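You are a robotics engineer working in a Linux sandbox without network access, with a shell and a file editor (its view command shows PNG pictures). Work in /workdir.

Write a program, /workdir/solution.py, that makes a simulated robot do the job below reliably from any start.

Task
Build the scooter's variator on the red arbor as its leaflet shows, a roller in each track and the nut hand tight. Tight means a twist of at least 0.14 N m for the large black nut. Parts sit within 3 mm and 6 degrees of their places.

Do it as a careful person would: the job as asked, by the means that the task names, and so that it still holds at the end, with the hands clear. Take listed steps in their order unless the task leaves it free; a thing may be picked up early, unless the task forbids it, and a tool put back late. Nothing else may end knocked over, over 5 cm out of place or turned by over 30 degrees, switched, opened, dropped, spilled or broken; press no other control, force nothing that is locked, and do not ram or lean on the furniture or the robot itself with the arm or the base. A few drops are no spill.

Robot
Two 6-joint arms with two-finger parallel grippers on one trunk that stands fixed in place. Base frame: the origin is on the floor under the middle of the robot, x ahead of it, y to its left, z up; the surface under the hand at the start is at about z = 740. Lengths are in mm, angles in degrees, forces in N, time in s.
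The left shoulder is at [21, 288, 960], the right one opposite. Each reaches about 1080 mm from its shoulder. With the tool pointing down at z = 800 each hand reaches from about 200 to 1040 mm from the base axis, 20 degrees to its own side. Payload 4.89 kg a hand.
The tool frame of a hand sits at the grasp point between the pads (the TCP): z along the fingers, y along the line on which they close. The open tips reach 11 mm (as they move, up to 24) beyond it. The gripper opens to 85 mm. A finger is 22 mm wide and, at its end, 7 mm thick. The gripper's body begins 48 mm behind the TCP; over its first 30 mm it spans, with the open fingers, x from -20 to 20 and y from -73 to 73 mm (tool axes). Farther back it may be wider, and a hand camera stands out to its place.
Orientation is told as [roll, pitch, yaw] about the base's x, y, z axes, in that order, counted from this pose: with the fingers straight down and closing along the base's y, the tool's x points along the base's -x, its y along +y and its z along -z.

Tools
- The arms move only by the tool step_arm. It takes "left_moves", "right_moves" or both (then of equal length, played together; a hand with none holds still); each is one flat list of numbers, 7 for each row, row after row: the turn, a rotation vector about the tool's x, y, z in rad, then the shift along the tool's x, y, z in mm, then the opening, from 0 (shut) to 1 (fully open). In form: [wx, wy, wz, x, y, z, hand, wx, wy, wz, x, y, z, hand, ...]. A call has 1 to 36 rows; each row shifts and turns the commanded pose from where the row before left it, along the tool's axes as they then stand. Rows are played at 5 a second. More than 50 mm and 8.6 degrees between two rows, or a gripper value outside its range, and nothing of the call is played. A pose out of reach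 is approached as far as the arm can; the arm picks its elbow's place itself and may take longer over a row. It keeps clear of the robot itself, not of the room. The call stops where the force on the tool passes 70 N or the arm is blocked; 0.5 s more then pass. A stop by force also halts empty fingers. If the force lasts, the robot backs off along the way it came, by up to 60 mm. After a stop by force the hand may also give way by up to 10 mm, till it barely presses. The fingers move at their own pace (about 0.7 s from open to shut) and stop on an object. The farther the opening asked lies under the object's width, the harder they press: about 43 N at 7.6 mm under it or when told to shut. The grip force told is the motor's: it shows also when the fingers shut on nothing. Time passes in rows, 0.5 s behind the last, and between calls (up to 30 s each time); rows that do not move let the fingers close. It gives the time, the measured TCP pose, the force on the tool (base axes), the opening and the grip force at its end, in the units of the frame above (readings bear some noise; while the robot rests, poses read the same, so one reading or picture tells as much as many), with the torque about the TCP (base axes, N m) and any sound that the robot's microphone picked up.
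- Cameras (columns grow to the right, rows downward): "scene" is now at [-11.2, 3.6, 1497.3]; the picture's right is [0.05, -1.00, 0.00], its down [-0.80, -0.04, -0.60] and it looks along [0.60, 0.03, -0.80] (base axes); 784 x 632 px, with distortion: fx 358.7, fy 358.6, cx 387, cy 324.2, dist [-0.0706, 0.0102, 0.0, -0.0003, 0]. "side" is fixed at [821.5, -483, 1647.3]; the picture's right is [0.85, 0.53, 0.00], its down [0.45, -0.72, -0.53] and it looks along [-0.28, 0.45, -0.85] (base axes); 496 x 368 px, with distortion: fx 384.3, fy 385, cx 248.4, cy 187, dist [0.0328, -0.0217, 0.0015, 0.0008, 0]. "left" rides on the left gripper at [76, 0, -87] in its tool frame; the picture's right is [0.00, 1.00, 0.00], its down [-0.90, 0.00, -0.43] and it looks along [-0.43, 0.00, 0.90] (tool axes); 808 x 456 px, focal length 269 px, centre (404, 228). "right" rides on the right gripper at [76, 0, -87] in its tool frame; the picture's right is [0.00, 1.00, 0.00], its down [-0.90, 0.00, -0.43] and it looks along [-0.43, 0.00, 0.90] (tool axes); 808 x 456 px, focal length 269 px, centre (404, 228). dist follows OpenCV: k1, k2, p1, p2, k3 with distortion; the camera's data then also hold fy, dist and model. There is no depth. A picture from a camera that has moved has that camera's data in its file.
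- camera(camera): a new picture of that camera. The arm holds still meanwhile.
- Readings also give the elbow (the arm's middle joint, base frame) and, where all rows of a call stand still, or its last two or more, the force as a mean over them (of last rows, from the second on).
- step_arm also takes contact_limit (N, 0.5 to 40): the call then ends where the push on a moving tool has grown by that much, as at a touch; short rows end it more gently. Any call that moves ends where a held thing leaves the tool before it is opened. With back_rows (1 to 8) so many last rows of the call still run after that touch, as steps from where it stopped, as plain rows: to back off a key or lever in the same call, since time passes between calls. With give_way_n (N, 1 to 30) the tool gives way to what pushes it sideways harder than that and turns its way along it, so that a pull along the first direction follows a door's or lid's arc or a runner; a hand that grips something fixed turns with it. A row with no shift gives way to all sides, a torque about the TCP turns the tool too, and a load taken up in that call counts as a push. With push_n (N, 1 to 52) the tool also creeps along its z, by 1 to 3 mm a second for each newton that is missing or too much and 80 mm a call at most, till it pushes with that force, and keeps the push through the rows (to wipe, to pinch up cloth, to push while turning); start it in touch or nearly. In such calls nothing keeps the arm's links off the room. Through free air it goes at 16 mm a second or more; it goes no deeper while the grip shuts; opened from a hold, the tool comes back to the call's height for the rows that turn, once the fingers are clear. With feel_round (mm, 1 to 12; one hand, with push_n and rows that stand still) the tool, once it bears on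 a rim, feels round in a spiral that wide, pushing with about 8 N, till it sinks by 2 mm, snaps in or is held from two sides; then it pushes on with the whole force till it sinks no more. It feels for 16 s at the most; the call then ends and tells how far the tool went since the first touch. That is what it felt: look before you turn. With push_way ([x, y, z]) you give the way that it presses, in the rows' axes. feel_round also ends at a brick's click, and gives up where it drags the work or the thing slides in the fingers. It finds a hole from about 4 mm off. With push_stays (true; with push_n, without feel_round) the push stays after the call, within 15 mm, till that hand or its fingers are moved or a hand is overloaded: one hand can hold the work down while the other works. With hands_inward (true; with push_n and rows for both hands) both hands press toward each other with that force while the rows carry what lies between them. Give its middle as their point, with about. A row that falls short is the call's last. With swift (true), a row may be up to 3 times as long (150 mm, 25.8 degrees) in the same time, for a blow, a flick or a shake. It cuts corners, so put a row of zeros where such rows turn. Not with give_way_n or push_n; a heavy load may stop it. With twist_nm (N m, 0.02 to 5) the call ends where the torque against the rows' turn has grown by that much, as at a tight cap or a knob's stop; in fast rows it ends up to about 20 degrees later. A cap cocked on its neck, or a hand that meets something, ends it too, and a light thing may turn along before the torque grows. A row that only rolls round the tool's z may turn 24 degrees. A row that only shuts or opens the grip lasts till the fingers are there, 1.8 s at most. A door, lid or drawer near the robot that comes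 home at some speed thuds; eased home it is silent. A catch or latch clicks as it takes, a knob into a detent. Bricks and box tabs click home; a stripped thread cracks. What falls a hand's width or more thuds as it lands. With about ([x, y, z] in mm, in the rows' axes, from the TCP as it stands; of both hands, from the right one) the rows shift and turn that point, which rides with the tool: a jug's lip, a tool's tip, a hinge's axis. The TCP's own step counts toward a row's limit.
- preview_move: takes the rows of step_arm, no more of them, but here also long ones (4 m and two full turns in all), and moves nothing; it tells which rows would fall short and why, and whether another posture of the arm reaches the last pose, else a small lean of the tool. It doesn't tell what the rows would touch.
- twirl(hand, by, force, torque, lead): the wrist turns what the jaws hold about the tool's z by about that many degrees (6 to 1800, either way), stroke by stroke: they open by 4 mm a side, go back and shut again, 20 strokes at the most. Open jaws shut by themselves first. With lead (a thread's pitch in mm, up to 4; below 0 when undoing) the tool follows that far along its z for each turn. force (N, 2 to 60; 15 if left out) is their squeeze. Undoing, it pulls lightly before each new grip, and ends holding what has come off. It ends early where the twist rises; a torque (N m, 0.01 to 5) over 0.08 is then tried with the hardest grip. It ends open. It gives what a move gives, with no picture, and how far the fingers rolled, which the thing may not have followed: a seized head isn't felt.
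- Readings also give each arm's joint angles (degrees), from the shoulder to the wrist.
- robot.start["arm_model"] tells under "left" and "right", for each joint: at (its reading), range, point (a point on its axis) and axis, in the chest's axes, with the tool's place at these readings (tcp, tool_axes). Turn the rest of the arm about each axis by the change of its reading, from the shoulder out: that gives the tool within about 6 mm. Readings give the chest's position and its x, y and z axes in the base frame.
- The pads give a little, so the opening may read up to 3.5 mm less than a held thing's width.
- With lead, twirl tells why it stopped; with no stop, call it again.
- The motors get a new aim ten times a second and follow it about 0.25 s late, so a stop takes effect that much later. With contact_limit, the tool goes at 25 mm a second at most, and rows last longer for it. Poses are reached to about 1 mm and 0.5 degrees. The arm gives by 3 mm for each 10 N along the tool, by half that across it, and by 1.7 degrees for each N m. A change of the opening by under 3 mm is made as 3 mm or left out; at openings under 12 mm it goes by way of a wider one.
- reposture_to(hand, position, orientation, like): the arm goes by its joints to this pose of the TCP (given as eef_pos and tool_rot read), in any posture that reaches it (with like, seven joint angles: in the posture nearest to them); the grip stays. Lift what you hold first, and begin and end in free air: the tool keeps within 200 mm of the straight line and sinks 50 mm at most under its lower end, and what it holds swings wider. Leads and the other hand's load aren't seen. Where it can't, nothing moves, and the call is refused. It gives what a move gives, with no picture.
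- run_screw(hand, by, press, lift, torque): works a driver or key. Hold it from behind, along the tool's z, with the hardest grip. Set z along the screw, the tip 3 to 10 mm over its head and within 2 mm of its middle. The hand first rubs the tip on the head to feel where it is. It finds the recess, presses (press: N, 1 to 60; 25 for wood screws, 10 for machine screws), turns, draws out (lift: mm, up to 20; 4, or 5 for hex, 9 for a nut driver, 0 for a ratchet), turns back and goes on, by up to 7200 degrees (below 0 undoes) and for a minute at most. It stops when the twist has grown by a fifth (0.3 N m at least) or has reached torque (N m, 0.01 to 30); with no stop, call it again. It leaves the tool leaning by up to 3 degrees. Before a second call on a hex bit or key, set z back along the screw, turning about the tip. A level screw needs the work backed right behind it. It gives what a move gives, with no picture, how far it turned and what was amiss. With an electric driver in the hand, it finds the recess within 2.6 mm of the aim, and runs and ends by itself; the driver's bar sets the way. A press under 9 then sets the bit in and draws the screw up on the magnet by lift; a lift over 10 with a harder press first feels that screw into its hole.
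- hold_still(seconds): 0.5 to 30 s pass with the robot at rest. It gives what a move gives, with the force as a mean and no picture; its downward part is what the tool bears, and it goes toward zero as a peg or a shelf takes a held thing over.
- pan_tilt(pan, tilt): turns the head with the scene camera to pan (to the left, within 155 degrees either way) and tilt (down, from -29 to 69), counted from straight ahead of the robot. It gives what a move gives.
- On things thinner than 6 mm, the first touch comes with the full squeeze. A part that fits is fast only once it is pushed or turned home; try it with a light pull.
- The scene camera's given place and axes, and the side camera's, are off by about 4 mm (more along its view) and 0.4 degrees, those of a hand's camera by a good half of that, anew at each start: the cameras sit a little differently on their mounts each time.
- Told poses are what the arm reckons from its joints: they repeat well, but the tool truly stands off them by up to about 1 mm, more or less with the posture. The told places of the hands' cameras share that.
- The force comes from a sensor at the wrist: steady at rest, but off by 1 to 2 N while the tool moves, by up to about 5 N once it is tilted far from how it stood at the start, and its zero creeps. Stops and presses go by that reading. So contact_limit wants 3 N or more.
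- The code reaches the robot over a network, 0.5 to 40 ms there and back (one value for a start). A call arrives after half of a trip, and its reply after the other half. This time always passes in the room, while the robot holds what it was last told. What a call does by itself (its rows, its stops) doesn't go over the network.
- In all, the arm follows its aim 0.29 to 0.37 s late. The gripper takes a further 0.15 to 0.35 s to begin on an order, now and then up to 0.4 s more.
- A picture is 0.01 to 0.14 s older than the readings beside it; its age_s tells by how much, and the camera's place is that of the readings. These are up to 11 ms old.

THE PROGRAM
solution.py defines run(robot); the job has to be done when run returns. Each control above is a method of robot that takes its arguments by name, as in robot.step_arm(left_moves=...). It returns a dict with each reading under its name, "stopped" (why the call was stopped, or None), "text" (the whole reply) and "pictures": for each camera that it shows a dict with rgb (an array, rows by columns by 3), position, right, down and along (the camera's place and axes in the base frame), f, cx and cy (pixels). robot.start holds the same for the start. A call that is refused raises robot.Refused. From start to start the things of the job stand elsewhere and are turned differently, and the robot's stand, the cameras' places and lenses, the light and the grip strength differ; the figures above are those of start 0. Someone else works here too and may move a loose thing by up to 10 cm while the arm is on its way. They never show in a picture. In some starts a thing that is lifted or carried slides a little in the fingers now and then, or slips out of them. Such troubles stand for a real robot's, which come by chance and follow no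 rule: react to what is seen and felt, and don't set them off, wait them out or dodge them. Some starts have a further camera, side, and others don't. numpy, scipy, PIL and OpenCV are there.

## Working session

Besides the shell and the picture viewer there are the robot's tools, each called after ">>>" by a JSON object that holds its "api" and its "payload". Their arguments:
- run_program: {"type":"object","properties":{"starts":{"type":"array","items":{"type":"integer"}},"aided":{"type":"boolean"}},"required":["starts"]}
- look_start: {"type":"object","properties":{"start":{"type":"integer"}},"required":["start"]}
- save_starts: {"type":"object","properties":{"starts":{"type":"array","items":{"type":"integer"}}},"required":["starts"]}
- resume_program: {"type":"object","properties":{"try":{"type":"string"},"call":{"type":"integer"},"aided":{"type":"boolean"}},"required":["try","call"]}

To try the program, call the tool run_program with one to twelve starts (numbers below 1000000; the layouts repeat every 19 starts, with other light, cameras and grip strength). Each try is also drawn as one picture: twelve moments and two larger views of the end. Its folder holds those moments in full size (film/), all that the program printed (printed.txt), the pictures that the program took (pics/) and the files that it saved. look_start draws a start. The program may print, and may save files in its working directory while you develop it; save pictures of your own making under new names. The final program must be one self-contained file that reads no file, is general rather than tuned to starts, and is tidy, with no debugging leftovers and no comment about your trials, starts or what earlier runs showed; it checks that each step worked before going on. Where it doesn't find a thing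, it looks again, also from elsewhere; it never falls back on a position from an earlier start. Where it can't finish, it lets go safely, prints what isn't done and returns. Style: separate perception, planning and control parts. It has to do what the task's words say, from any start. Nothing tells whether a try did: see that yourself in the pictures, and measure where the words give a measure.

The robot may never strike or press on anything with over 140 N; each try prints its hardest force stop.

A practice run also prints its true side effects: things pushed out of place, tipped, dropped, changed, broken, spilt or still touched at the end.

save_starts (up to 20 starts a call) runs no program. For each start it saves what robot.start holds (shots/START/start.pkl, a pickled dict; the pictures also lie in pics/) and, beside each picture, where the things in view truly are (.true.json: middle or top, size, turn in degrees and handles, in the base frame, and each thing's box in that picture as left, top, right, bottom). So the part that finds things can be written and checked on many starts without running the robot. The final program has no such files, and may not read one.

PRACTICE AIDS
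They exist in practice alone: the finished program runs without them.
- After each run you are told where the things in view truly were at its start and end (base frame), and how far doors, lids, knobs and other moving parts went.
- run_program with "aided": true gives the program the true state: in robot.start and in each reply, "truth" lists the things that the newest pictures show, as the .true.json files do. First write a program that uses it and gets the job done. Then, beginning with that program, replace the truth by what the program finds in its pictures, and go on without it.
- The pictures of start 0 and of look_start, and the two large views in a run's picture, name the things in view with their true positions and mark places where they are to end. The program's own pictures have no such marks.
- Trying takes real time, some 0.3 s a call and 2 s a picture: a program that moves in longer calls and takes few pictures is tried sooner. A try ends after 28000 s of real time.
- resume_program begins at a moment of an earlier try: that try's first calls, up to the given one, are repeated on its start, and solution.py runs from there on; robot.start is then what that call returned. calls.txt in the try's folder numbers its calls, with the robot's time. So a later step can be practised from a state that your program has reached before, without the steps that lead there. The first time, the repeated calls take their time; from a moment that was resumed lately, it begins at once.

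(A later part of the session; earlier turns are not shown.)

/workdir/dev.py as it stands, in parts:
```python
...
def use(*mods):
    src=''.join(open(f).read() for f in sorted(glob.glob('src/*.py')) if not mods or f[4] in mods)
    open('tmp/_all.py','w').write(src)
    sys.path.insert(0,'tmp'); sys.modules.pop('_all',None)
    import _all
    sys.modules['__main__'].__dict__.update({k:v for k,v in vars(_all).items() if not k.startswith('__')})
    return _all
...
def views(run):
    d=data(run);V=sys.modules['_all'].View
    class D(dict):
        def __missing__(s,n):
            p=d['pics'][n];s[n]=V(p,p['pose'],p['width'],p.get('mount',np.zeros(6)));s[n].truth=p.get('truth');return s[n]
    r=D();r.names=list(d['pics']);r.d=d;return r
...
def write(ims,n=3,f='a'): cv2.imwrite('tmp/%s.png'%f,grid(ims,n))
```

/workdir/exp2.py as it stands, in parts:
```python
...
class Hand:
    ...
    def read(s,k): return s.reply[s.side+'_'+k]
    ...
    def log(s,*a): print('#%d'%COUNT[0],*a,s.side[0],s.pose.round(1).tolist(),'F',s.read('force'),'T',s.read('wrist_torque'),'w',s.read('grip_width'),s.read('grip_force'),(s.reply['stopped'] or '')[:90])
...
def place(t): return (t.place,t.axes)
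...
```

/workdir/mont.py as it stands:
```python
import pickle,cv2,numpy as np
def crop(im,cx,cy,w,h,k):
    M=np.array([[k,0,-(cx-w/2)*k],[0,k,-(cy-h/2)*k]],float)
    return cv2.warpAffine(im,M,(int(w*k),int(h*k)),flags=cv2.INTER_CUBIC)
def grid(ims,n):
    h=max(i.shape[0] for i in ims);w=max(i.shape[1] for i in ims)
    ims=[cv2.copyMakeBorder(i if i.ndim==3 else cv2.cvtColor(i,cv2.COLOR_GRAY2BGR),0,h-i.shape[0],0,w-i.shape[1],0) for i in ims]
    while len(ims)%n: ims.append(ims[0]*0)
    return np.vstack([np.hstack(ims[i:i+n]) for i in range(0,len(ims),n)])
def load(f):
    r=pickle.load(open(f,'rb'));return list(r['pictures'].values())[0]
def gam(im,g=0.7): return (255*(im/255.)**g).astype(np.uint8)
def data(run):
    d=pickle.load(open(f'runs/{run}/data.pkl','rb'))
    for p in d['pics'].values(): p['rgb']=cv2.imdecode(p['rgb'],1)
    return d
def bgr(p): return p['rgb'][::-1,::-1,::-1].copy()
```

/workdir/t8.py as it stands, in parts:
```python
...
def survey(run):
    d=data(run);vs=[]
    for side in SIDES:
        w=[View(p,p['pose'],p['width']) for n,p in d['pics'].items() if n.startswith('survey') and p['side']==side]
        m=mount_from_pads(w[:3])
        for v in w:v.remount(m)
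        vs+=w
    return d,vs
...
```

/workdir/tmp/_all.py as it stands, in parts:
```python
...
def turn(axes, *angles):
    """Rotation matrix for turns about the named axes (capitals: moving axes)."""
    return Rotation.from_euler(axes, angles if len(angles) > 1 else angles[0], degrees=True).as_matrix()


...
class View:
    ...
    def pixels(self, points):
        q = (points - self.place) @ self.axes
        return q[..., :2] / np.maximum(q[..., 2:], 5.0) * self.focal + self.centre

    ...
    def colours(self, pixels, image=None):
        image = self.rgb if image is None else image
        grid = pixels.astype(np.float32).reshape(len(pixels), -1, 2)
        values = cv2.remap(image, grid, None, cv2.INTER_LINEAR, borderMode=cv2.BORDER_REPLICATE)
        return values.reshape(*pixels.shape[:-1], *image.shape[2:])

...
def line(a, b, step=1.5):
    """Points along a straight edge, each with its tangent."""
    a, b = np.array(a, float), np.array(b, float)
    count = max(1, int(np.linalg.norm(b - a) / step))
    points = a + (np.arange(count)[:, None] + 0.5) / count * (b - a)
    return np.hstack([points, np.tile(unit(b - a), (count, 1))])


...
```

```bash
cd /workdir && cat exp2.py; cat dev.py; cat t8.py; cat mk.sh
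```

```text
import pickle, os
np.set_printoptions(suppress=True,legacy='1.25')
STATE={}
class Hand:
    def __init__(s,robot,side,aim=None,mount=np.zeros(6),opening=None):
        s.robot=robot;s.side=side;s.reply=robot.start;s.opening=opening if opening is not None else s.read('grip_width')
        s.aim=make_pose(s.read('eef_pos'),*s.read('tool_rot')[::-1]) if aim is None else aim
        s.mount=mount
    def read(s,k): return s.reply[s.side+'_'+k]
    @property
    def width(s): return s.read('grip_width')
    @property
    def pose(s):
        r,p,y=s.read('tool_rot')
        return make_pose(s.read('eef_pos'),s.aim[3]+wrap(y-s.aim[3]),p,r)
    def move(s,goal,mm=45,deg=8,opening=None,**kw):
        if opening is not None: s.opening=opening
        d=goal-s.aim
        n=int(max(1,np.ceil(np.linalg.norm(d[:3])/mm),np.ceil(np.abs(d[3:]).sum()/deg)))
        way=[s.aim+d*i/n for i in range(n+1)]
        for k in range(0,n,36):
            rows=[]
            for a,b in zip(way[k:k+36],way[k+1:k+37]):
                A=tool_axes(a)
                rows+=[*Rotation.from_matrix(A.T@tool_axes(b)).as_rotvec(),*(A.T@(b-a)[:3]),min(1,s.opening/85)]
            s.reply=s.robot.step_arm(**{s.side+'_moves':[float(v) for v in rows]},**kw);COUNT[0]+=1
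            if s.reply['stopped']:
                if 'as much as was asked' not in s.reply['stopped']: print('STOP',s.reply['stopped'])
                t=np.clip((s.pose-way[0])@d/max(d@d,1e-9),0,1); s.aim=way[0]+t*d; break
            s.aim=b
        if not s.reply['stopped'] and not kw:
            e=s.pose-s.aim;lim=np.array([.9,.9,.9,.45,.45,.45]);s.aim=s.aim+e-np.clip(e,-lim,lim)
        return s.reply['stopped']
    def rest(s,n=1,opening=None,**kw):
        if opening is not None: s.opening=opening
        s.reply=s.robot.step_arm(**{s.side+'_moves':[0,0,0,0,0,0,float(min(1,s.opening/85))]*n},**kw);COUNT[0]+=1
    def log(s,*a): print('#%d'%COUNT[0],*a,s.side[0],s.pose.round(1).tolist(),'F',s.read('force'),'T',s.read('wrist_torque'),'w',s.read('grip_width'),s.read('grip_force'),(s.reply['stopped'] or '')[:90])
    def look(s,name=None):
        s.rest()
        r=s.robot.camera(camera=s.side);COUNT[0]+=1
        p=dict(r['pictures'][s.side]);p['pose']=s.pose;p['width']=s.width;p['side']=s.side;p['mount']=s.mount
        TRUTH[:]=r.get('truth',[])
        if name:
            q=dict(p);q['rgb']=cv2.imencode('.png',p['rgb'])[1];q['truth']=list(TRUTH);DATA['pics'][name]=q
        return View(p,s.pose,s.width,s.mount)
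    def up(s,z=960,**kw): s.move(at_height(s.aim,max(z,s.aim[2])),**kw)
    def go(s,goal,z=960,**kw):
        s.up(z); s.move(at_height(goal,max(z,goal[2])),**kw); s.move(goal)
COUNT=[0];TRUTH=[];DATA={'pics':{}}
def save(): pickle.dump(DATA,open('data.pkl','wb'))
def keep(name,hands,**k):
    st=dict(STATE);st.update(k);st['hands']={h.side:(h.aim,h.mount,h.opening) for h in hands};st['count']=COUNT[0]
    pickle.dump(st,open('state_%s.pkl'%name,'wb'));print('KEPT',name,'at call',COUNT[0])
def restore(robot,f):
    STATE.update(pickle.load(open('/workdir/runs/'+f,'rb')));COUNT[0]=STATE['count']
    return [Hand(robot,s,*STATE['hands'][s]) for s in SIDES]
def tr(name,src=None): return [t for t in (src or TRUTH) if name in t['name']]
def trs(name): return [(t['centre'],t['yaw'],t['tilt'],t['foot_top_z']) for t in tr(name)]
def say(n,t): print(n,'foot',t.point(0,0,0).round(2).tolist(),'yaw %.1f tilt %.1f sup %.2f'%(t.yaw,t.tilt,t.support))
def rough_arbor(robot):
    c=robot.start['pictures']['scene'];im=c['rgb'].astype(float)+8
    m=((im[...,0]/im[...,1]>1.9)&(im[...,0]>50)).astype(np.uint8)
    m=cv2.morphologyEx(m,cv2.MORPH_CLOSE,np.ones((5,5)))
    n,lab,st,ce=cv2.connectedComponentsWithStats(m)
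    k=1+np.argmax(st[1:,4]); ys,xs=np.nonzero(lab==k)
    K=np.array([[c['f'],0,c['cx']],[0,c.get('fy',c['f']),c['cy']],[0,0,1]])
    n=cv2.undistortPoints(np.c_[xs,ys].astype(float).reshape(-1,1,2),K,np.array(c['dist'],float)).reshape(-1,2)
    r=n[:,:1]*c['right']+n[:,1:]*c['down']+c['along']
    P=(c['position']+r*((750-c['position'][2])/r[:,2:]))[:,:2].astype(np.float32)
    return np.array(cv2.minAreaRect(P)[0])
def park(H): H.up(1000);H.move(make_pose([430,520 if H.side=='left' else -520,1100]))
def calibrate(H,arb):
    vs=[]
    for yaw in (0,-120,110):
        H.move(make_pose([*arb,905],yaw)) if vs else H.go(make_pose([*arb,905],yaw))
        vs.append(H.look('arbor_%s_%d'%(H.side,yaw)))
    m=mount_from_pads(vs)
    a=located(ARBOR,vs[:1],arb,740,16)
    H.mount,a=mount_and_arbor(vs,m,a);say('arbor',a);print(H.mount.round(2))
    return a
def find(H,shape,near,level,z,yaw=0,name=None,rests=None,r=5):
    vs=[]
    for i,dy in enumerate((60,0)):
        (H.move if vs else H.go)(make_pose([near[0],near[1],z],yaw+dy));vs.append(H.look(name and name+str(i)))
    t=located(shape,vs,near,level,r,rests);say(shape.name,t);return t
def place(t): return (t.place,t.axes)
def tips_at(point,width,yaw,pitch=0):
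    p=make_pose(point,yaw,pitch);return shifted(p,-tool_axes(p)[:,2]*tip_reach(width))
def back(p,d): return shifted(p,-tool_axes(p)[:,2]*d)
def pick(H,t,point,width,yaw,pitch=0,slack=14,squeeze=8,name=None,lift=60):
    g=tips_at(point,width,yaw,pitch)
    H.go(back(g,50),opening=width+slack);H.move(back(g,10));H.move(g,mm=3,contact_limit=5);H.log('down')
    H.rest(3,max(0,width-squeeze));H.log('shut')
    p=H.pose;T=tool_axes(p);rel=(T.T@(t.place-p[:3]),T.T@t.axes)
    H.move(back(H.aim,lift),mm=20);H.rest(2);H.log('lifted')
    v=H.look(name)
    T=tool_axes(v.pose);h=Thing(t.shape,v.pose[:3]+T@rel[0],T@rel[1])
    h=refined(h,[v],[1.5,1,.5,1,2,3],T)
    rel2=(T.T@(h.place-v.pose[:3]),T.T@h.axes)
    print('held',rel[0].round(2),rel2[0].round(2),'axis',rel2[1][:,2].round(3),'sup %.2f'%h.support,near_truth(h.place))
    return rel,rel2
def pose_for(rel,target,yaw,pitch=0):
    p=make_pose(target,yaw,pitch);return shifted(p,-tool_axes(p)@rel[0])
def thread(H,rel2,c,h,zend,yaw=0,name=None):
    g=pose_for(rel2,[c[0],c[1],882.3+h/2+6],yaw)
    H.go(g,z=g[2]+20);H.move(at_height(g,zend),mm=4,contact_limit=5);H.log('ins')
    if name: H.look(name)
    return g

def near_truth(p):
    t=min(TRUTH,key=lambda t:np.linalg.norm(np.array(t['centre'])-p)) if TRUTH else None
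    return t and (t['name'][-8:],t['centre'],t['yaw'],t['tilt'])

def turned(t,vs,span=14,covers=(),r=2):
    ticks=np.arange(-r,r+.1,.5);shifts=np.array([(x,y,0) for x in ticks for y in ticks])
    ts=[best_shift(t.moved(np.array([0,0,0,0,0,a])),vs,shifts,covers) for a in np.arange(-span,span+.1,1.5)]
    return refined(max(ts,key=lambda t:t.support),vs,[.7,.7,.3,.2,.2,3],covers=covers,reaches=(2,1.5,1.5))
def in_hand(H,shape,rel):
    p=H.pose;T=tool_axes(p);return Thing(shape,p[:3]+T@rel[0],T@rel[1])
import sys,glob,pickle,time
from mont import *
def use(*mods):
    src=''.join(open(f).read() for f in sorted(glob.glob('src/*.py')) if not mods or f[4] in mods)
    open('tmp/_all.py','w').write(src)
    sys.path.insert(0,'tmp'); sys.modules.pop('_all',None)
    import _all
    sys.modules['__main__'].__dict__.update({k:v for k,v in vars(_all).items() if not k.startswith('__')})
    return _all
def draw(view,outlines,centre,w=120,h=None,k=4,text=None,g=0.7):
    h=h or w
    c=view.pixels(np.array(centre,float)) if len(centre)==3 else np.array(centre,float)
    im=gam(crop(view.rgb[...,::-1].astype(np.uint8).copy(),c[0],c[1],w,h,k),g)
    for o,col in zip(outlines,[(0,0,255),(0,255,0),(255,0,255),(255,255,0)]*9):
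        for q in view.pixels(o[:,:3]):
            cv2.circle(im,tuple(((q-c+[w/2,h/2])*k*4).round().astype(int)),3,col,-1,cv2.LINE_AA,2)
    im=im[::-1,::-1].copy()
    if text: cv2.putText(im,text,(4,14),0,0.45,(0,255,255),1)
    return im
def views(run):
    d=data(run);V=sys.modules['_all'].View
    class D(dict):
        def __missing__(s,n):
            p=d['pics'][n];s[n]=V(p,p['pose'],p['width'],p.get('mount',np.zeros(6)));s[n].truth=p.get('truth');return s[n]
    r=D();r.names=list(d['pics']);r.d=d;return r
def state(f): return pickle.load(open('runs/'+f,'rb'))
def out(t,v,covers=()): return sys.modules['_all'].carried(t.outline(v,covers),t.axes,t.place)
def write(ims,n=3,f='a'): cv2.imwrite('tmp/%s.png'%f,grid(ims,n))
from dev import *
use('a','b','c')
def survey(run):
    d=data(run);vs=[]
    for side in SIDES:
        w=[View(p,p['pose'],p['width']) for n,p in d['pics'].items() if n.startswith('survey') and p['side']==side]
        m=mount_from_pads(w[:3])
        for v in w:v.remount(m)
        vs+=w
    return d,vs
if __name__=='__main__':
  ims=[]
  X,Y=np.meshgrid(np.arange(1050,250,-1.),np.arange(620,-620,-1.),indexing='ij');G=np.stack([X,Y,X*0+750],-1)
  for s in (1,2,5,9,13):
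    d,vs=survey(f'006_start{s}')
    tot=0;W=0
    for v in vs:
        px=v.pixels(G);ok=v.shows(px)
        c=v.colours(px);dist=np.linalg.norm(G-v.place,axis=-1)
        wood=np.median(c[ok&(dist<520)],axis=0)
        w=ok*(380/dist)**12
        tot=tot+w[...,None]*c/wood;W=W+w
        if s==1: print(wood.round())
    im=np.clip(tot/(W[...,None]+1e-9)*[150,125,90],0,255).astype(np.uint8)[...,::-1]
    ims.append(cv2.resize(im,None,fx=.52,fy=.52,interpolation=cv2.INTER_AREA))
    if s==13: cv2.imwrite('tmp/b.png',im)
  write(ims,2)
#!/bin/bash
# usage: mk.sh "abc" file...  -> solution.py
m=$1; shift
cat $(ls src/[$m]_*.py) "$@" > solution.py
```

```bash
cd /workdir && cat mont.py; cat t9.py; python t8.py >/dev/null; ls runs; ls shots/0 shots/0/pics; python - <<'E'
import pickle,json
s=pickle.load(open('shots/0/start.pkl','rb'))
print([k for k in s if k not in('text',)])
print(json.dumps(s['arm_model']['left']))
print(json.dumps(s['arm_model']['right']))
E
```

```text
import pickle,cv2,numpy as np
def crop(im,cx,cy,w,h,k):
    M=np.array([[k,0,-(cx-w/2)*k],[0,k,-(cy-h/2)*k]],float)
    return cv2.warpAffine(im,M,(int(w*k),int(h*k)),flags=cv2.INTER_CUBIC)
def grid(ims,n):
    h=max(i.shape[0] for i in ims);w=max(i.shape[1] for i in ims)
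    ims=[cv2.copyMakeBorder(i if i.ndim==3 else cv2.cvtColor(i,cv2.COLOR_GRAY2BGR),0,h-i.shape[0],0,w-i.shape[1],0) for i in ims]
    while len(ims)%n: ims.append(ims[0]*0)
    return np.vstack([np.hstack(ims[i:i+n]) for i in range(0,len(ims),n)])
def load(f):
    r=pickle.load(open(f,'rb'));return list(r['pictures'].values())[0]
def gam(im,g=0.7): return (255*(im/255.)**g).astype(np.uint8)
def data(run):
    d=pickle.load(open(f'runs/{run}/data.pkl','rb'))
    for p in d['pics'].values(): p['rgb']=cv2.imdecode(p['rgb'],1)
    return d
def bgr(p): return p['rgb'][::-1,::-1,::-1].copy()
from t8 import *
import json
st={}
for s in (1,2,5,9,13):
    d,vs=survey(f'006_start{s}')
    if s==1: print({t['name']:t['size'] for t in d['truth'].values()})
    X,Y=np.meshgrid(np.arange(300,1000,1.5),np.arange(-560,560,1.5),indexing='ij');G=np.stack([X,Y,X*0+755],-1)
    tot=0;W=0
    for v in vs:
        px=v.pixels(G);ok=v.shows(px)
        c=np.log(v.colours(px)+8);dist=np.linalg.norm(G-v.place,axis=-1)
        n=c[ok&(dist<520)];k=n[:,0]-n[:,2];wood=np.median(n[np.abs(k-np.percentile(k,55))<0.1],axis=0)
        w=ok*(380/dist)**20
        tot=tot+w[...,None]*(c-wood);W=W+w
    T=tot/(W[...,None]+1e-20)
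    F=np.stack([T[...,2]-T[...,0],T[...,0]-T[...,1],T[...,1]],-1)
    for t in d['truth'].values():
        n=t['name']
        rr={'shim':(9,14),'washer':(8,12),'slide':(0,7),'sleeve':(0,11),'nut':(0,10),'roller w':(0,6),'face':(20,50),'cup':(20,50),'ramp':(16,36),'gear':(10,23),'roller b':(0,40)}
        for k,(a,b) in rr.items():
            if k in n and t['centre'][1]>-440:
                R=np.hypot(X-t['centre'][0],Y-t['centre'][1]);m=(R>=a)&(R<=b)
                st.setdefault(k,[]).append(F[m].mean(0))
    R=np.hypot(X-d['arb'][0],Y-d['arb'][1]);st.setdefault('red',[]).append(np.median(F[(R<50)&(R>30)],0))
for k,v in st.items(): print(k,len(v),np.min(v,0).round(2),np.mean(v,0).round(2),np.max(v,0).round(2))
zs=set()
for s in range(19):
    for t in json.load(open(f'shots/{s}/pics/000_scene.true.json'))['things']:
        if 'face' in t['name'] or 'cup' in t['name']: zs.add(t['foot_top_z'][0])
print(zs)
002_start0
003_start0
004_start0
005_start0
005_start14
005_start3
005_start8
006_start1
006_start13
006_start2
006_start5
006_start9
007_start0
008_start0
009_start0
010_start0
011_start0
012_start0
013_start0
014_start0
015_start0
016_start0
017_start0
shots/0:
pics
start.pkl

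shots/0/pics:
000_left.json
000_left.png
000_left.true.json
000_right.json
000_right.png
000_right.true.json
000_scene.json
000_scene.png
000_scene.true.json
000_side.json
000_side.png
000_side.true.json
['stopped', 'clock', 'left_eef_pos', 'left_tool_rot', 'left_force', 'left_wrist_torque', 'left_grip_width', 'left_grip_force', 'left_joint angles', 'left_elbow', 'right_eef_pos', 'right_tool_rot', 'right_force', 'right_wrist_torque', 'right_grip_width', 'right_grip_force', 'right_joint angles', 'right_elbow', 'chest position', 'chest axes', 'head pan, tilt', 'pictures', 'arm_model']
{"at": [16.59, 7.37, 0.0, 88.4, 95.77, 89.95, 16.58], "range": [[-170.0, 170.0], [-95.0, 112.0], [0.0, 0.0], [2.0, 164.0], [-66.0, 273.0], [-170.0, 170.0], [-175.0, 175.0]], "point": [[60.0, 420.0, 0.0], [20.6, 287.7, 0.0], [20.6, 287.7, 0.0], [110.3, 397.7, 421.5], [484.0, 286.4, 382.1], [447.8, 164.7, 382.1], [543.6, 136.1, 282.1]], "axis": [[0.0, 0.0, -1.0], [0.2855, 0.9584, 0.0], [0.0, 0.0, 0.0], [0.2855, 0.9584, 0.0], [-0.2855, -0.9584, 0.0], [0.9584, -0.2855, 0.0], [0.0003, 0.0008, 1.0]], "slides": [false, false, false, false, false, false, false], "tcp": [543.6, 135.9, 140.0], "tool_axes": [[-1.0, 0.0001, 0.0003], [0.0001, 1.0, -0.0008], [-0.0003, -0.0008, -1.0]]}
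{"at": [4.29, -5.46, 0.0, 96.96, 91.52, 89.9, 4.31], "range": [[-170.0, 170.0], [-95.0, 112.0], [0.0, 0.0], [2.0, 164.0], [-66.0, 273.0], [-170.0, 170.0], [-175.0, 175.0]], "point": [[60.0, -420.0, 0.0], [49.7, -282.4, 0.0], [49.7, -282.4, 0.0], [19.2, -416.0, 423.1], [409.9, -386.7, 412.8], [400.4, -260.1, 412.8], [500.2, -252.4, 312.8]], "axis": [[0.0, 0.0, 1.0], [-0.0748, 0.9972, 0.0], [0.0, 0.0, 0.0], [-0.0748, 0.9972, 0.0], [0.0748, -0.9972, 0.0], [-0.9972, -0.0748, -0.0003], [0.0001, 0.0017, -1.0]], "slides": [false, false, false, false, false, false, false], "tcp": [500.2, -252.2, 170.8], "tool_axes": [[-1.0, 0.0004, -0.0001], [0.0004, 1.0, 0.0017], [0.0001, 0.0017, -1.0]]}
```

View /workdir/tmp/a.png

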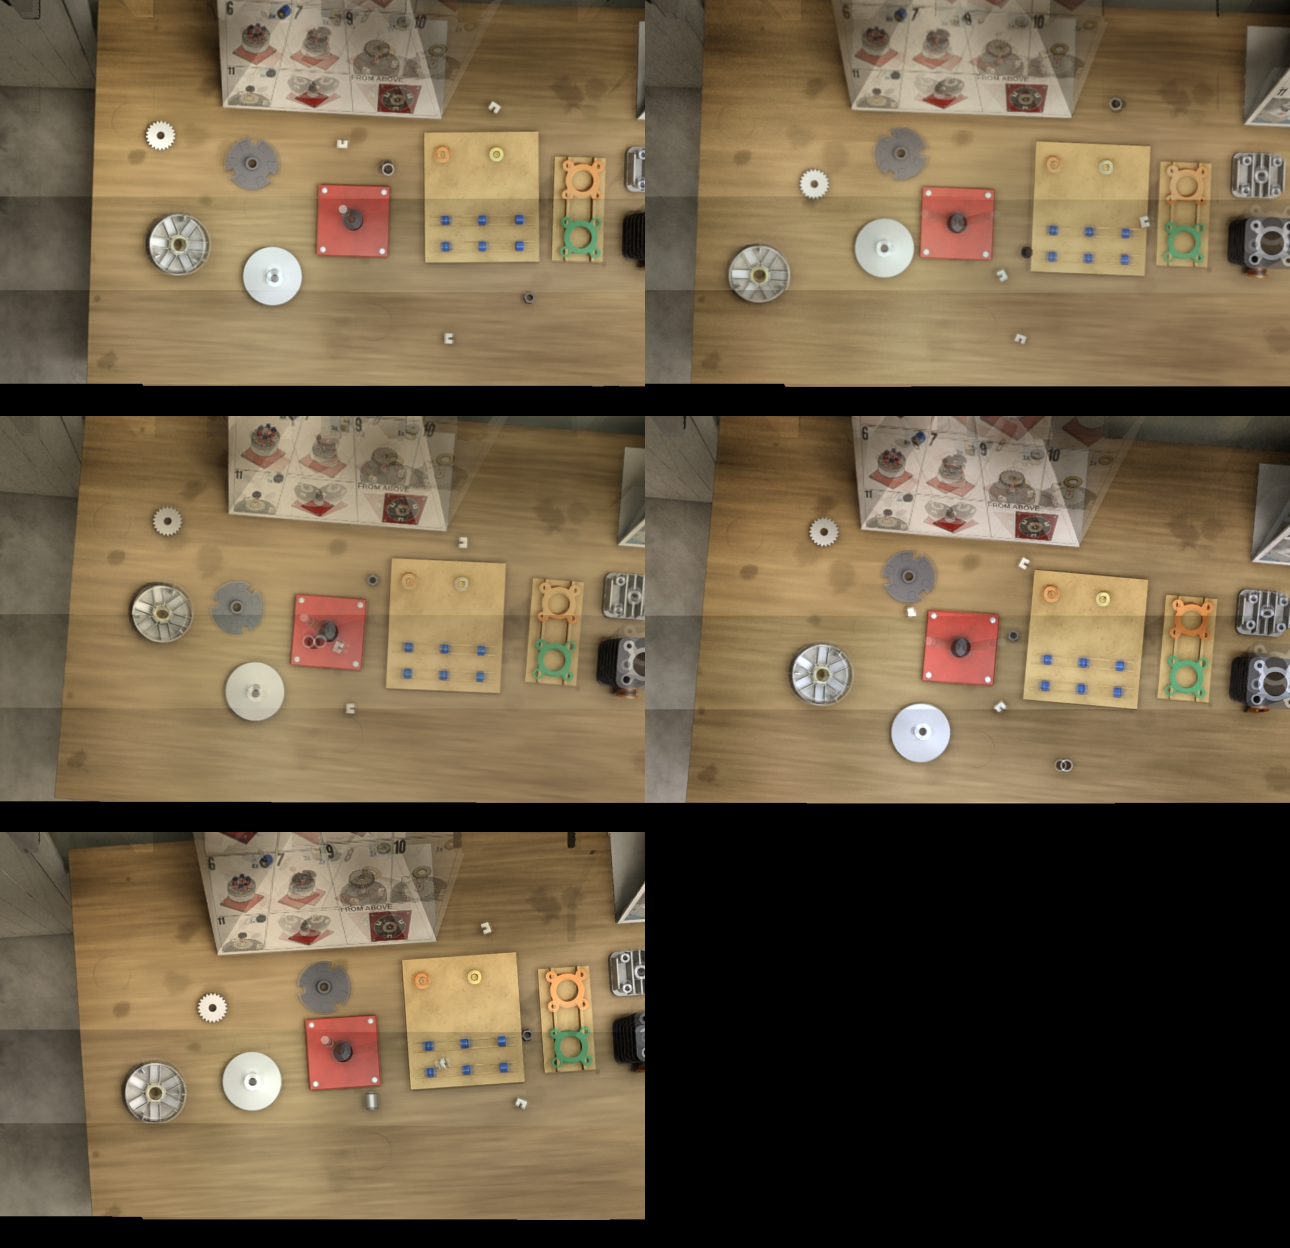

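```bash
cd /workdir && python - <<'E'
s=open('dev.py').read()
s=s.replace("sys.modules['__main__'].__dict__.update(","sys._getframe(1).f_globals.update(")
open('dev.py','w').write(s)
E
python t9.py; cat shots/0/pics/000_scene.true.json | head -c 1500
```

```text
{'vaned pulley face': [112.0, 112.0, 34.0], 'ribbed roller cup': [112.0, 112.0, 40.0], 'notched ramp plate': [102.0, 100.0, 12.0], 'starter gear': [56.0, 56.0, 10.0], 'wide copper shim': [31.0, 31.0, 2.0], 'steel drive sleeve': [24.0, 24.0, 30.0], 'gold washer': [27.0, 27.0, 3.0], 'blue roller weight': [18.0, 18.0, 14.0], 'cream slide piece': [14.0, 19.0, 18.0]}
face 5 [ 0.36 -0.18  0.36] [ 0.45 -0.16  0.43] [ 0.55 -0.12  0.56]
cup 5 [ 0.35 -0.15  0.03] [ 0.4  -0.14  0.09] [ 0.47 -0.13  0.21]
ramp 5 [ 0.4  -0.15 -0.26] [ 0.43 -0.14 -0.15] [ 0.49 -0.13 -0.08]
gear 5 [ 0.29 -0.16  0.09] [ 0.38 -0.14  0.26] [ 0.43 -0.12  0.38]
shim 5 [-0.34  0.01  0.15] [-0.2   0.11  0.17] [-0.06  0.18  0.21]
sleeve 5 [-0.19 -0.14 -0.72] [ 0.13  0.02 -0.42] [0.38 0.37 0.22]
washer 5 [-0.06 -0.16  0.29] [ 0.1  -0.12  0.43] [ 0.25 -0.08  0.52]
roller w 30 [ 1.03 -0.57 -0.35] [ 1.22 -0.51 -0.11] [ 1.38 -0.44  0.07]
slide 15 [ 0.25 -0.17  0.12] [ 0.33 -0.12  0.29] [ 0.45 -0.04  0.64]
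red 5 [-0.29  0.36 -0.32] [-0.23  0.44 -0.25] [-0.16  0.49 -0.13]
{740.0}
{"time_s": 0.0, "things": [{"name": "vaned pulley face", "centre": [429.0, 74.0, 757.0], "size": [112.0, 112.0, 34.0], "yaw": -81.0, "tilt": 0, "foot_top_z": [740.0, 774.0], "box": [342, 346, 389, 388]}, {"name": "ribbed roller cup", "centre": [426.0, 348.0, 760.0], "size": [112.0, 112.0, 40.0], "yaw": 135.0, "tilt": 0, "foot_top_z": [740.0, 780.0], "box": [228, 339, 278, 383]}, {"name": "notched ramp plate", "centre": [696.0, 192.0, 746.0], "size": [102.0, 100.0, 12.0], "yaw": 163.0, "tilt": 0, "foot_top_z": [740.0, 751.0], "box": [315, 273, 351, 299]}, {"name": "starter gear", "centre": [843.0, 303.0, 745.0], "size": [56.0, 56.0, 10.0], "yaw": 98.0, "tilt": 0, "foot_top_z": [740.0, 750.0], "box": [295, 243, 314, 257]}, {"name": "wide copper shim", "centre": [719.0, -186.0, 760.0], "size": [31.0, 31.0, 2.0], "yaw": -94.0, "tilt": 0, "foot_top_z": [759.0, 761.0], "box": [460, 276, 470, 284]}, {"name": "steel drive sleeve", "centre": [719.0, -81.0, 755.0], "size": [24.0, 24.0, 30.0], "yaw": 23.0, "tilt": 0, "foot_top_z": [740.0, 770.0], "box": [423, 274, 433, 287]}, {"name": "gold washer", "centre": [711.0, -289.0, 760.0], "size": [27.0, 27.0, 3.0], "yaw": -94.0, "tilt": 0, "foot_top_z": [759.0, 762.0], "box": [495, 280, 506, 287]}, {"name": "blue roller weight", "centre": [542.0, -177.0, 759.0], "size": [18.0, 18.0, 14.0], "yaw": -4.0, "tilt": 90, "foot_top_z": [749.0, 769.0], "box": [463, 327, 471, 334]}, {"name": "blue roller weight", "centre": [536.0, -247.0, 759.0], "size
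```

```bash
cd /workdir && df -h . | tail -1; du -sh runs; ls runs/013_start0 | head -20; ls runs/013_start0/pics | wc -l; ls runs/013_start0/pics | head -5; tail -3 runs/013_start0/calls.txt; python - <<'E'
import json,numpy as np
for s in range(19):
    T={}
    for c in ('scene','right','side'):
        try:
            for t in json.load(open(f'shots/{s}/pics/000_{c}.true.json'))['things']: T[tuple(t['centre'])]=t
        except FileNotFoundError: pass
    T=list(T.values())
    R=[t for t in T if 'roller w' in t['name']]
    c=np.mean([t['centre'] for t in R],0);a=np.radians(R[0]['yaw']);M=np.array([[np.cos(a),-np.sin(a)],[np.sin(a),np.cos(a)]])
    f=lambda t:((np.array(t['centre'])-c)[:2]@M).round().astype(int).tolist()
    print(s,len(R),R[0]['yaw'],c[:2].round(),[f(t) for t in R][:3],[(t['name'][-6:],f(t),t['size']) for t in T if t['name'][-4:] in('shim','sher','oard') and t['centre'][1]>-440])
E
```

```text
/dev/vda        252G  2.2G   80G   3% /
633M	runs
calls.txt
data.pkl
film
film.png
pics
printed.txt
solution.py
state_plate.pkl
state_plate_in.pkl
state_slides.pkl
70
213_right.json
213_right.png
218_right.json
218_right.png
221_right.json
384 486.1 s step_arm
385 487.0 s step_arm
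386 487.0 s camera
0 6 -4.0 [ 561. -249.] [[-24, 70], [-25, 0], [-26, -70]] [('r shim', [153, 74], [31.0, 31.0, 2.0]), ('washer', [152, -29], [27.0, 27.0, 3.0])]
1 6 0.0 [ 601. -308.] [[-26, 70], [-25, 0], [-25, -70]] [('r shim', [152, 76], [31.0, 31.0, 2.0]), ('washer', [153, -26], [27.0, 27.0, 3.0])]
2 6 -2.0 [ 577. -233.] [[-24, 70], [-25, 0], [-26, -70]] [('r shim', [154, 73], [31.0, 31.0, 2.0]), ('washer', [153, -30], [27.0, 27.0, 3.0])]
3 6 9.0 [ 618. -298.] [[-25, 70], [-25, 0], [-25, -70]] [('r shim', [153, 75], [31.0, 31.0, 2.0]), ('washer', [152, -28], [27.0, 27.0, 3.0])]
4 6 4.0 [ 563. -252.] [[-25, 70], [-25, 0], [-25, -70]] [('r shim', [153, 76], [31.0, 31.0, 2.0]), ('washer', [152, -28], [27.0, 27.0, 3.0])]
5 6 -3.0 [ 577. -233.] [[-26, 70], [-25, 0], [-24, -70]] [('r shim', [152, 76], [31.0, 31.0, 2.0]), ('washer', [153, -27], [27.0, 27.0, 3.0])]
6 6 -3.0 [ 543. -212.] [[-25, 70], [-25, 0], [-25, -70]] [('r shim', [152, 75], [31.0, 31.0, 2.0]), ('washer', [153, -29], [27.0, 27.0, 3.0])]
7 6 -4.0 [ 572. -247.] [[-24, 70], [-25, 0], [-26, -70]] [('r shim', [153, 74], [31.0, 31.0, 2.0]), ('washer', [152, -29], [27.0, 27.0, 3.0])]
8 6 5.0 [ 529. -162.] [[-25, 70], [-25, 0], [-25, -70]] [('r shim', [152, 75], [31.0, 31.0, 2.0]), ('washer', [152, -27], [27.0, 27.0, 3.0])]
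9 6 -5.0 [ 550. -219.] [[-25, 70], [-25, 0], [-25, -70]] [('r shim', [153, 75], [31.0, 31.0, 2.0]), ('washer', [153, -29], [27.0, 27.0, 3.0])]
10 6 3.0 [ 605. -214.] [[-25, 70], [-25, 0], [-25, -70]] [('r shim', [152, 76], [31.0, 31.0, 2.0]), ('washer', [153, -27], [27.0, 27.0, 3.0])]
11 6 12.0 [ 622. -278.] [[-24, 71], [-25, 0], [-26, -70]] [('r shim', [153, 74], [31.0, 31.0, 2.0]), ('washer', [153, -29], [27.0, 27.0, 3.0])]
12 6 -2.0 [ 619. -139.] [[-25, 70], [-25, 0], [-25, -70]] [('r shim', [152, 75], [31.0, 31.0, 2.0]), ('washer', [152, -28], [27.0, 27.0, 3.0])]
13 6 4.0 [ 617. -274.] [[-25, 70], [-25, 0], [-25, -70]] [('r shim', [153, 75], [31.0, 31.0, 2.0]), ('washer', [152, -29], [27.0, 27.0, 3.0])]
14 6 7.0 [ 654. -126.] [[-25, 70], [-25, 0], [-25, -70]] [('r shim', [153, 75], [31.0, 31.0, 2.0]), ('washer', [152, -28], [27.0, 27.0, 3.0])]
15 6 2.0 [ 608. -130.] [[-25, 70], [-25, 0], [-25, -70]] [('r shim', [153, 75], [31.0, 31.0, 2.0]), ('washer', [153, -28], [27.0, 27.0, 3.0])]
16 6 1.0 [ 581. -264.] [[-25, 70], [-25, 0], [-25, -70]] [('r shim', [153, 74], [31.0, 31.0, 2.0]), ('washer', [153, -29], [27.0, 27.0, 3.0])]
17 6 5.0 [ 648. -247.] [[-26, 70], [-25, 0], [-25, -70]] [('r shim', [153, 75], [31.0, 31.0, 2.0]), ('washer', [153, -28], [27.0, 27.0, 3.0])]
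18 6 5.0 [ 648. -170.] [[-25, 70], [-25, 0], [-26, -70]] [('r shim', [153, 74], [31.0, 31.0, 2.0]), ('washer', [152, -29], [27.0, 27.0, 3.0])]
```

```bash
cd /workdir && cat > t10.py <<'E'
from dev import *
use('a','b','c')
for r in ('008','009','010','011','012','013','017'):
    try: V=views(r+'_start0');print(r,V.names[:40])
    except Exception as e: print(r,e)
E
python t10.py | cut -c1-420
```

```text
008 ['nut_held', 'face0', 'face1', 'face_held', 'face_over', 'face_in']
009 ['face_on', 'shim0', 'shim1', 'shim_held', 'shim_in', 'shim_on', 'sleeve0', 'sleeve1', 'sleeve_held', 'sleeve_in', 'sleeve_on', 'cup0', 'cup1', 'cup_held']
010 ['cup_held', 'cup_in', 'cup_on', 'cupR0', 'cupR1', 'roller0_0', 'roller0_1', 'roller_held0', 'roller_in0', 'roller1_0', 'roller1_1', 'roller_held1', 'roller_in1', 'roller2_0', 'roller2_1', 'roller_held2', 'roller_in2', 'roller3_0', 'roller3_1', 'roller_held3', 'roller_in3', 'roller4_0', 'roller4_1', 'roller_held4', 'roller_in4', 'roller5_0', 'roller5_1', 'roller_held5', 'roller_in5', 'rollers_on']
011 ['roller0_0', 'roller0_1', 'roller_held0', 'hover0', 'roller_in0', 'roller1_0', 'roller1_1', 'roller_held1', 'hover1', 'roller_in1', 'roller2_0', 'roller2_1', 'roller_held2', 'hover2', 'roller_in2', 'roller3_0', 'roller3_1', 'roller_held3', 'hover3', 'roller_in3', 'roller4_0', 'roller4_1', 'roller_held4', 'hover4', 'roller_in4', 'roller5_0', 'roller5_1', 'roller_held5', 'hover5', 'roller_in5', 'rollers_on']
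012 ['slide0', 'slide1', 'slide_held', 's90_0', 's90_1', 'low90_0', 'low90_1', 'slide_held1', 's0_0', 's0_1', 'low0_0', 'low0_1', 'slide_held2', 's180_0', 's180_1', 'low180_0', 'low180_1']
013 ['hover0', 'hover1', 'hover2', 'hover3', 'hover4', 'hover5', 'rollers_on', 'cupL', 'plate0', 'plate1', 'plate_held', 'plate_in0', 'plate_in1', 'plate_on', 'plate_on1', 'plate_on2']
017 ['cupL', 'plate0', 'plate1', 'plate_held', 'slide_held0', 'hover0', 'slide_in0', 'slide_on0', 'slide_held1', 'hover1', 'slide_in1', 'slide_on1', 'slide_held2', 'hover2', 'slide_in2', 'slide_on2', 'washer0', 'washer1', 'gear0', 'gear1', 'gear_held', 'gear_in', 'gear_on', 'washer_held', 'washer_in', 'washer_on', 'nut0', 'nut1', 'nut_held', 'nut_over', 'nut_in', 'done']
```

```bash
cd /workdir && cat > t10.py <<'E'
from dev import *
use('a','b','c')
V=views('011_start0');W=views('009_start0');Z=views('017_start0')
c=np.array([561,-249,0.]);A=turn('z',-4.3)
ims=[]
for v,z in ((V['roller0_0'],750),(V['roller3_1'],750),(W['shim0'],750),(Z['washer0'],750)):
    X,Y=np.meshgrid(np.arange(210,-70,-.5),np.arange(130,-130,-.5),indexing='ij')
    G=np.stack([X,Y,X*0+z],-1)@A.T+c
    im=gam(v.colours(v.pixels(G)).clip(0,255).astype(np.uint8)[...,::-1].copy())
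    for k in range(-50,211,50): cv2.putText(im,str(k),(0,(210-k)*2),0,.4,(0,255,255));cv2.line(im,(30,(210-k)*2),(40,(210-k)*2),(0,255,255))
    for k in range(-100,101,50): cv2.putText(im,str(k),((130-k)*2,550),0,.4,(0,255,255));cv2.line(im,((130-k)*2,530),((130-k)*2,540),(0,255,255))
    ims.append(im);print((A.T@(v.place-c)).round())
write(ims,2)
E
python t10.py
```

```text
[-58.   1. 906.]
[-52.  64. 906.]
[120.   4. 917.]
[120. -99. 916.]
```

View /workdir/tmp/a.png

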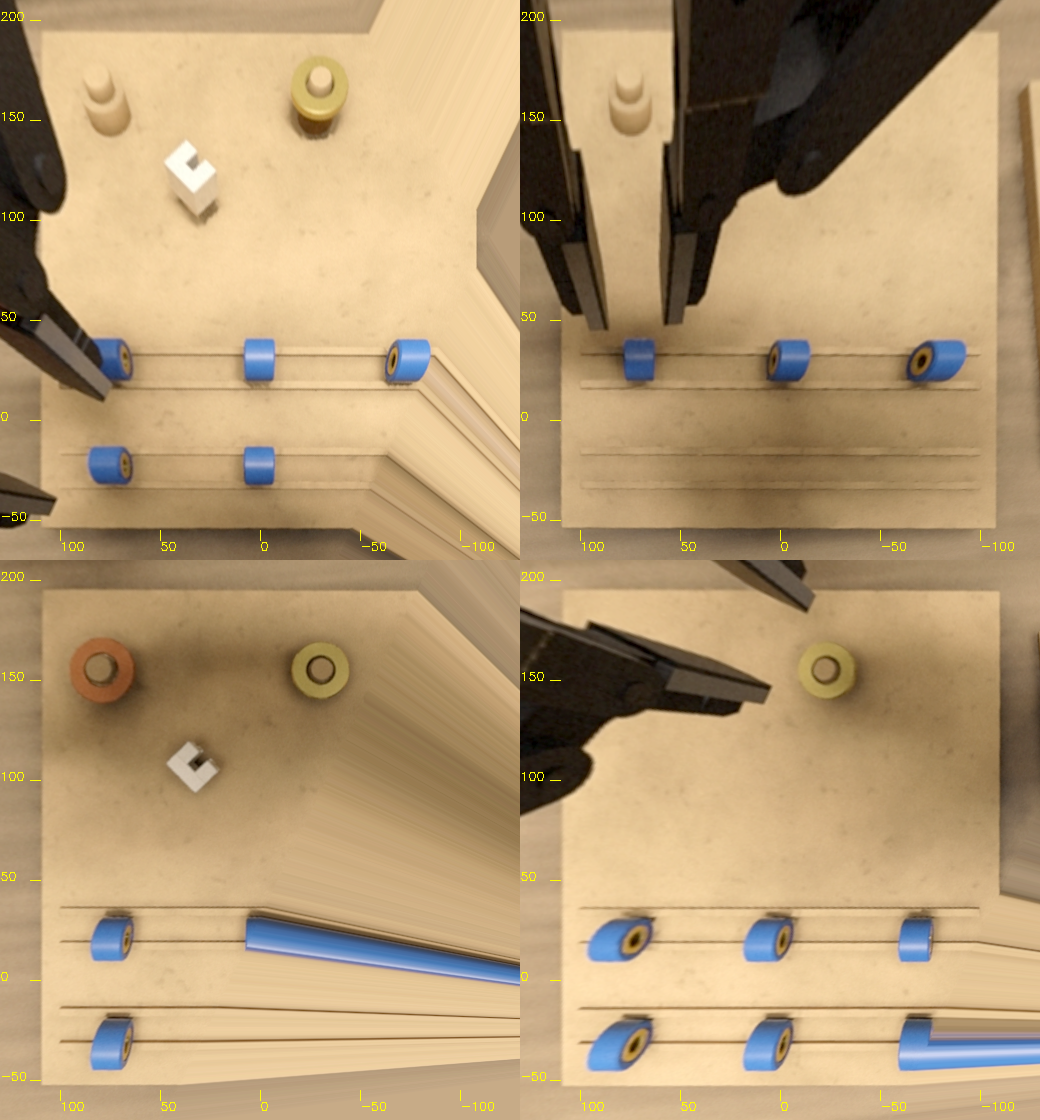

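```bash
cd /workdir
cat > t11.py <<'E'
from dev import *
use('a','b','c')
from t8 import survey
CELL=2.;MAP_CORNER=np.array([200.,-760.]);MAP_SIZE=(480,760)
MAP=MAP_CORNER+CELL*np.stack(np.indices(MAP_SIZE),-1)
def above(v,image,z):
    K=np.array([[v.focal,0,v.centre[0]],[0,v.focal,v.centre[1]],[0,0,1]])
    M=K@v.axes.T@np.column_stack([[0,CELL,0],[CELL,0,0],np.array([*MAP_CORNER,z])-v.place])
    return cv2.warpPerspective(image.astype(np.float32),M,MAP_SIZE[::-1],flags=cv2.INTER_LINEAR|cv2.WARP_INVERSE_MAP)
def tint(v):
    r,g,b=np.moveaxis(np.log(cv2.GaussianBlur(v.rgb,(0,0),.7)+8),-1,0)
    t=np.dstack([b-r,r-g,g])
    near=(above(v,~v.hidden,740)>.99)&(np.linalg.norm(MAP-v.place[:2],axis=-1)<350)
    s=above(v,t,740)[near];wood=np.percentile(s,25,axis=0)
    for _ in range(3): wood=np.median(s[np.abs(s[:,0]-wood[0])<.1],axis=0)
    return t-wood
def mosaic(vs):
    tot=0;W=1e-30
    for v in vs:
        w=(above(v,~v.hidden,750)>.99)*(1+(np.linalg.norm(MAP-v.place[:2],axis=-1)/380)**2)**-14
        tot=tot+w[...,None]*above(v,v.t,750);W=W+w
    return (tot/W[...,None]).astype(np.float32)
if __name__=='__main__':
  ims=[];Ts={}
  for run in ['006_start%d'%s for s in (1,2,5,9,13)]+['005_start%d'%s for s in (0,3,8,14)]:
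    try: d,vs=survey(run)
    except Exception as e: print(run,repr(e));continue
    t0=time.time()
    for v in vs: v.t=tint(v)
    T=mosaic(vs)
    H=np.zeros(MAP_SIZE)
    for v in vs: v.clear=(np.abs(v.t[...,0])<.22)&(np.abs(v.t[...,1])<.15)&~v.hidden
    for z in range(750,1021,15):
        H[~np.any([above(v,v.clear,z)>.99 for v in vs],axis=0)]=z-740
    S=np.array([1/.1,1/.06,1/.2],np.float32)
    Q=np.clip(T*S*8+128,0,255).astype(np.uint8)
    D=np.linalg.norm((Q.astype(float)-cv2.medianBlur(Q,25))/8,axis=-1)
    odd=cv2.GaussianBlur(np.minimum(D,3.5),(0,0),2.5)
    print(run,len(vs),time.time()-t0)
    Ts[run]=(T,d.get('truth'),d.get('arb'))
    f=lambda a:np.clip(a,0,255).astype(np.uint8)[420:40:-1,680:80:-1]
    if run[-2:] in('t5','13','14','t8'): ims+=[f(odd*80),f(H*.9)]
  write(ims,2);pickle.dump(Ts,open('tmp/mos.pkl','wb'))
E
python t11.py
```

```text
006_start1 12 1.0359094142913818
006_start2 12 0.9706168174743652
006_start5 12 1.0054194927215576
006_start9 12 1.0402288436889648
006_start13 12 1.0100269317626953
005_start0 KeyError('pose')
005_start3 KeyError('pose')
005_start8 KeyError('pose')
005_start14 KeyError('pose')
```

View /workdir/tmp/a.png

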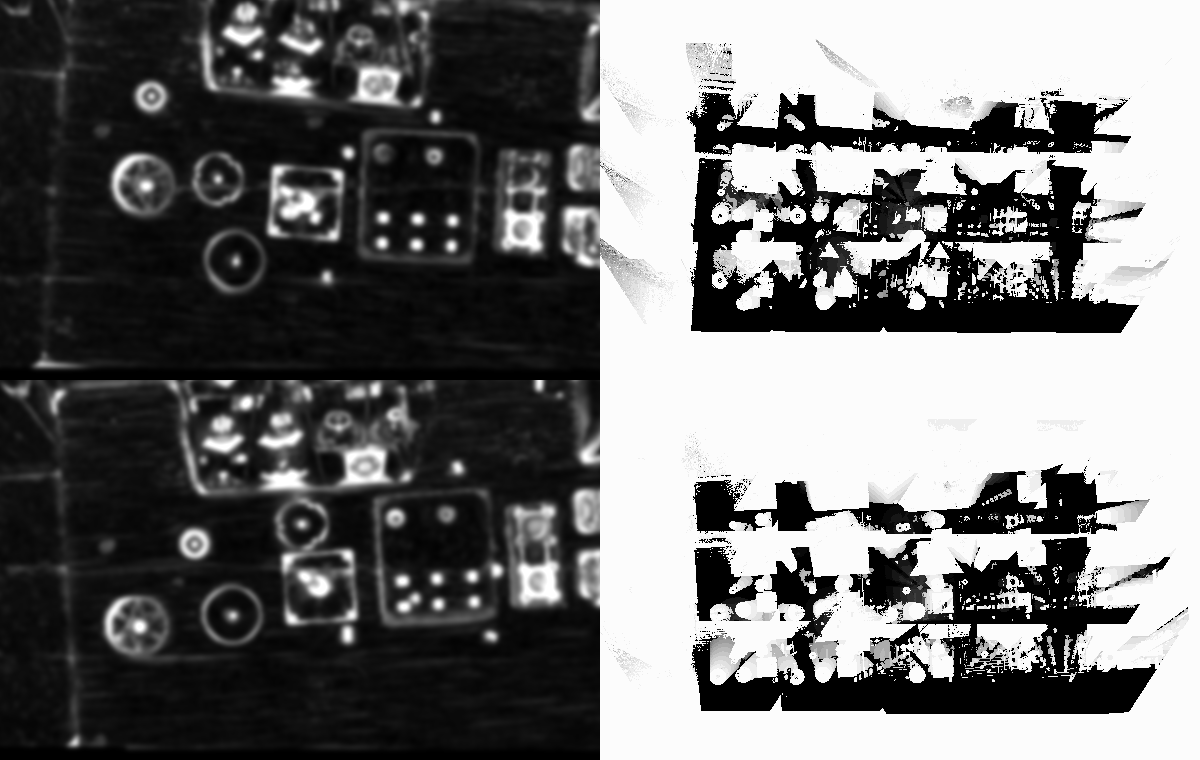

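```bash
cd /workdir && python - <<'E'
s=open('t11.py').read()
s=s.replace("""    for z in range(750,1021,15):
        H[~np.any([above(v,v.clear,z)>.99 for v in vs],axis=0)]=z-740
""","""    solid=np.ones(MAP_SIZE,bool)
    for z in range(745,1021,15):
        solid&=~np.any([above(v,v.clear,z)>.99 for v in vs],axis=0);H+=15*solid
""").replace("if run[-2:] in('t5','13','14','t8'): ims+=[f(odd*80),f(H*.9)]","if run[-2:] in('t5','13'): ims+=[cv2.resize(vs[-4].rgb[::-1,::-1,::-1].astype(np.uint8),(600,340)),f(H*.9)]")
open('t11.py','w').write(s)
E
python t11.py >/dev/null
```

```text
(no output)
```

View /workdir/tmp/a.png

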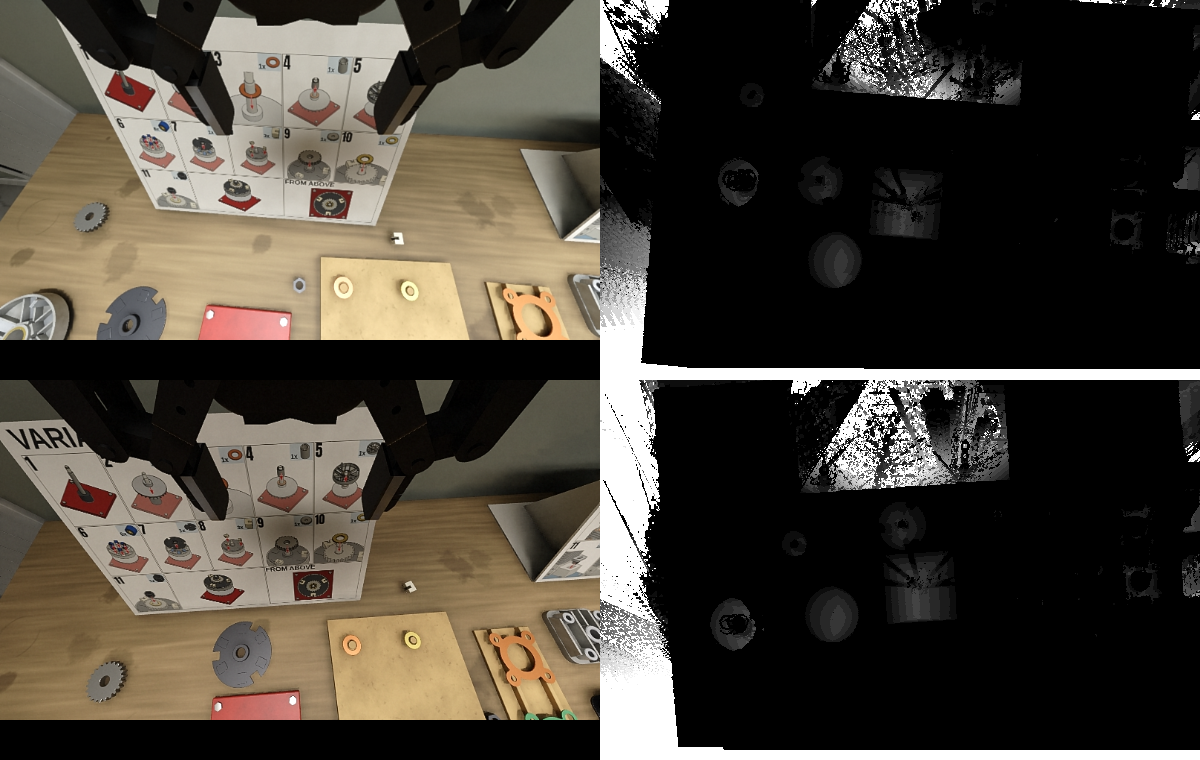

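```bash
cd /workdir && python - <<'E'
s=open('t11.py').read()
s=s.replace("""&~v.hidden
    solid""","""&~v.hidden&(v.t[...,2]>-1.2)
    for v in vs: v.clear=cv2.morphologyEx(v.clear.astype(np.uint8),cv2.MORPH_OPEN,np.ones((13,13),np.uint8))
    solid""").replace("<.22)&(np.abs(v.t[...,1])<.15)","<.17)&(np.abs(v.t[...,1])<.12)").replace("if run[-2:] in('t5','13'): ims+=[cv2.resize(vs[-4].rgb[::-1,::-1,::-1].astype(np.uint8),(600,340)),f(H*.9)]","ims+=[f(np.sqrt(H)*15)]")
open('t11.py','w').write(s)
E
python t11.py >/dev/null
```

```text
(no output)
```

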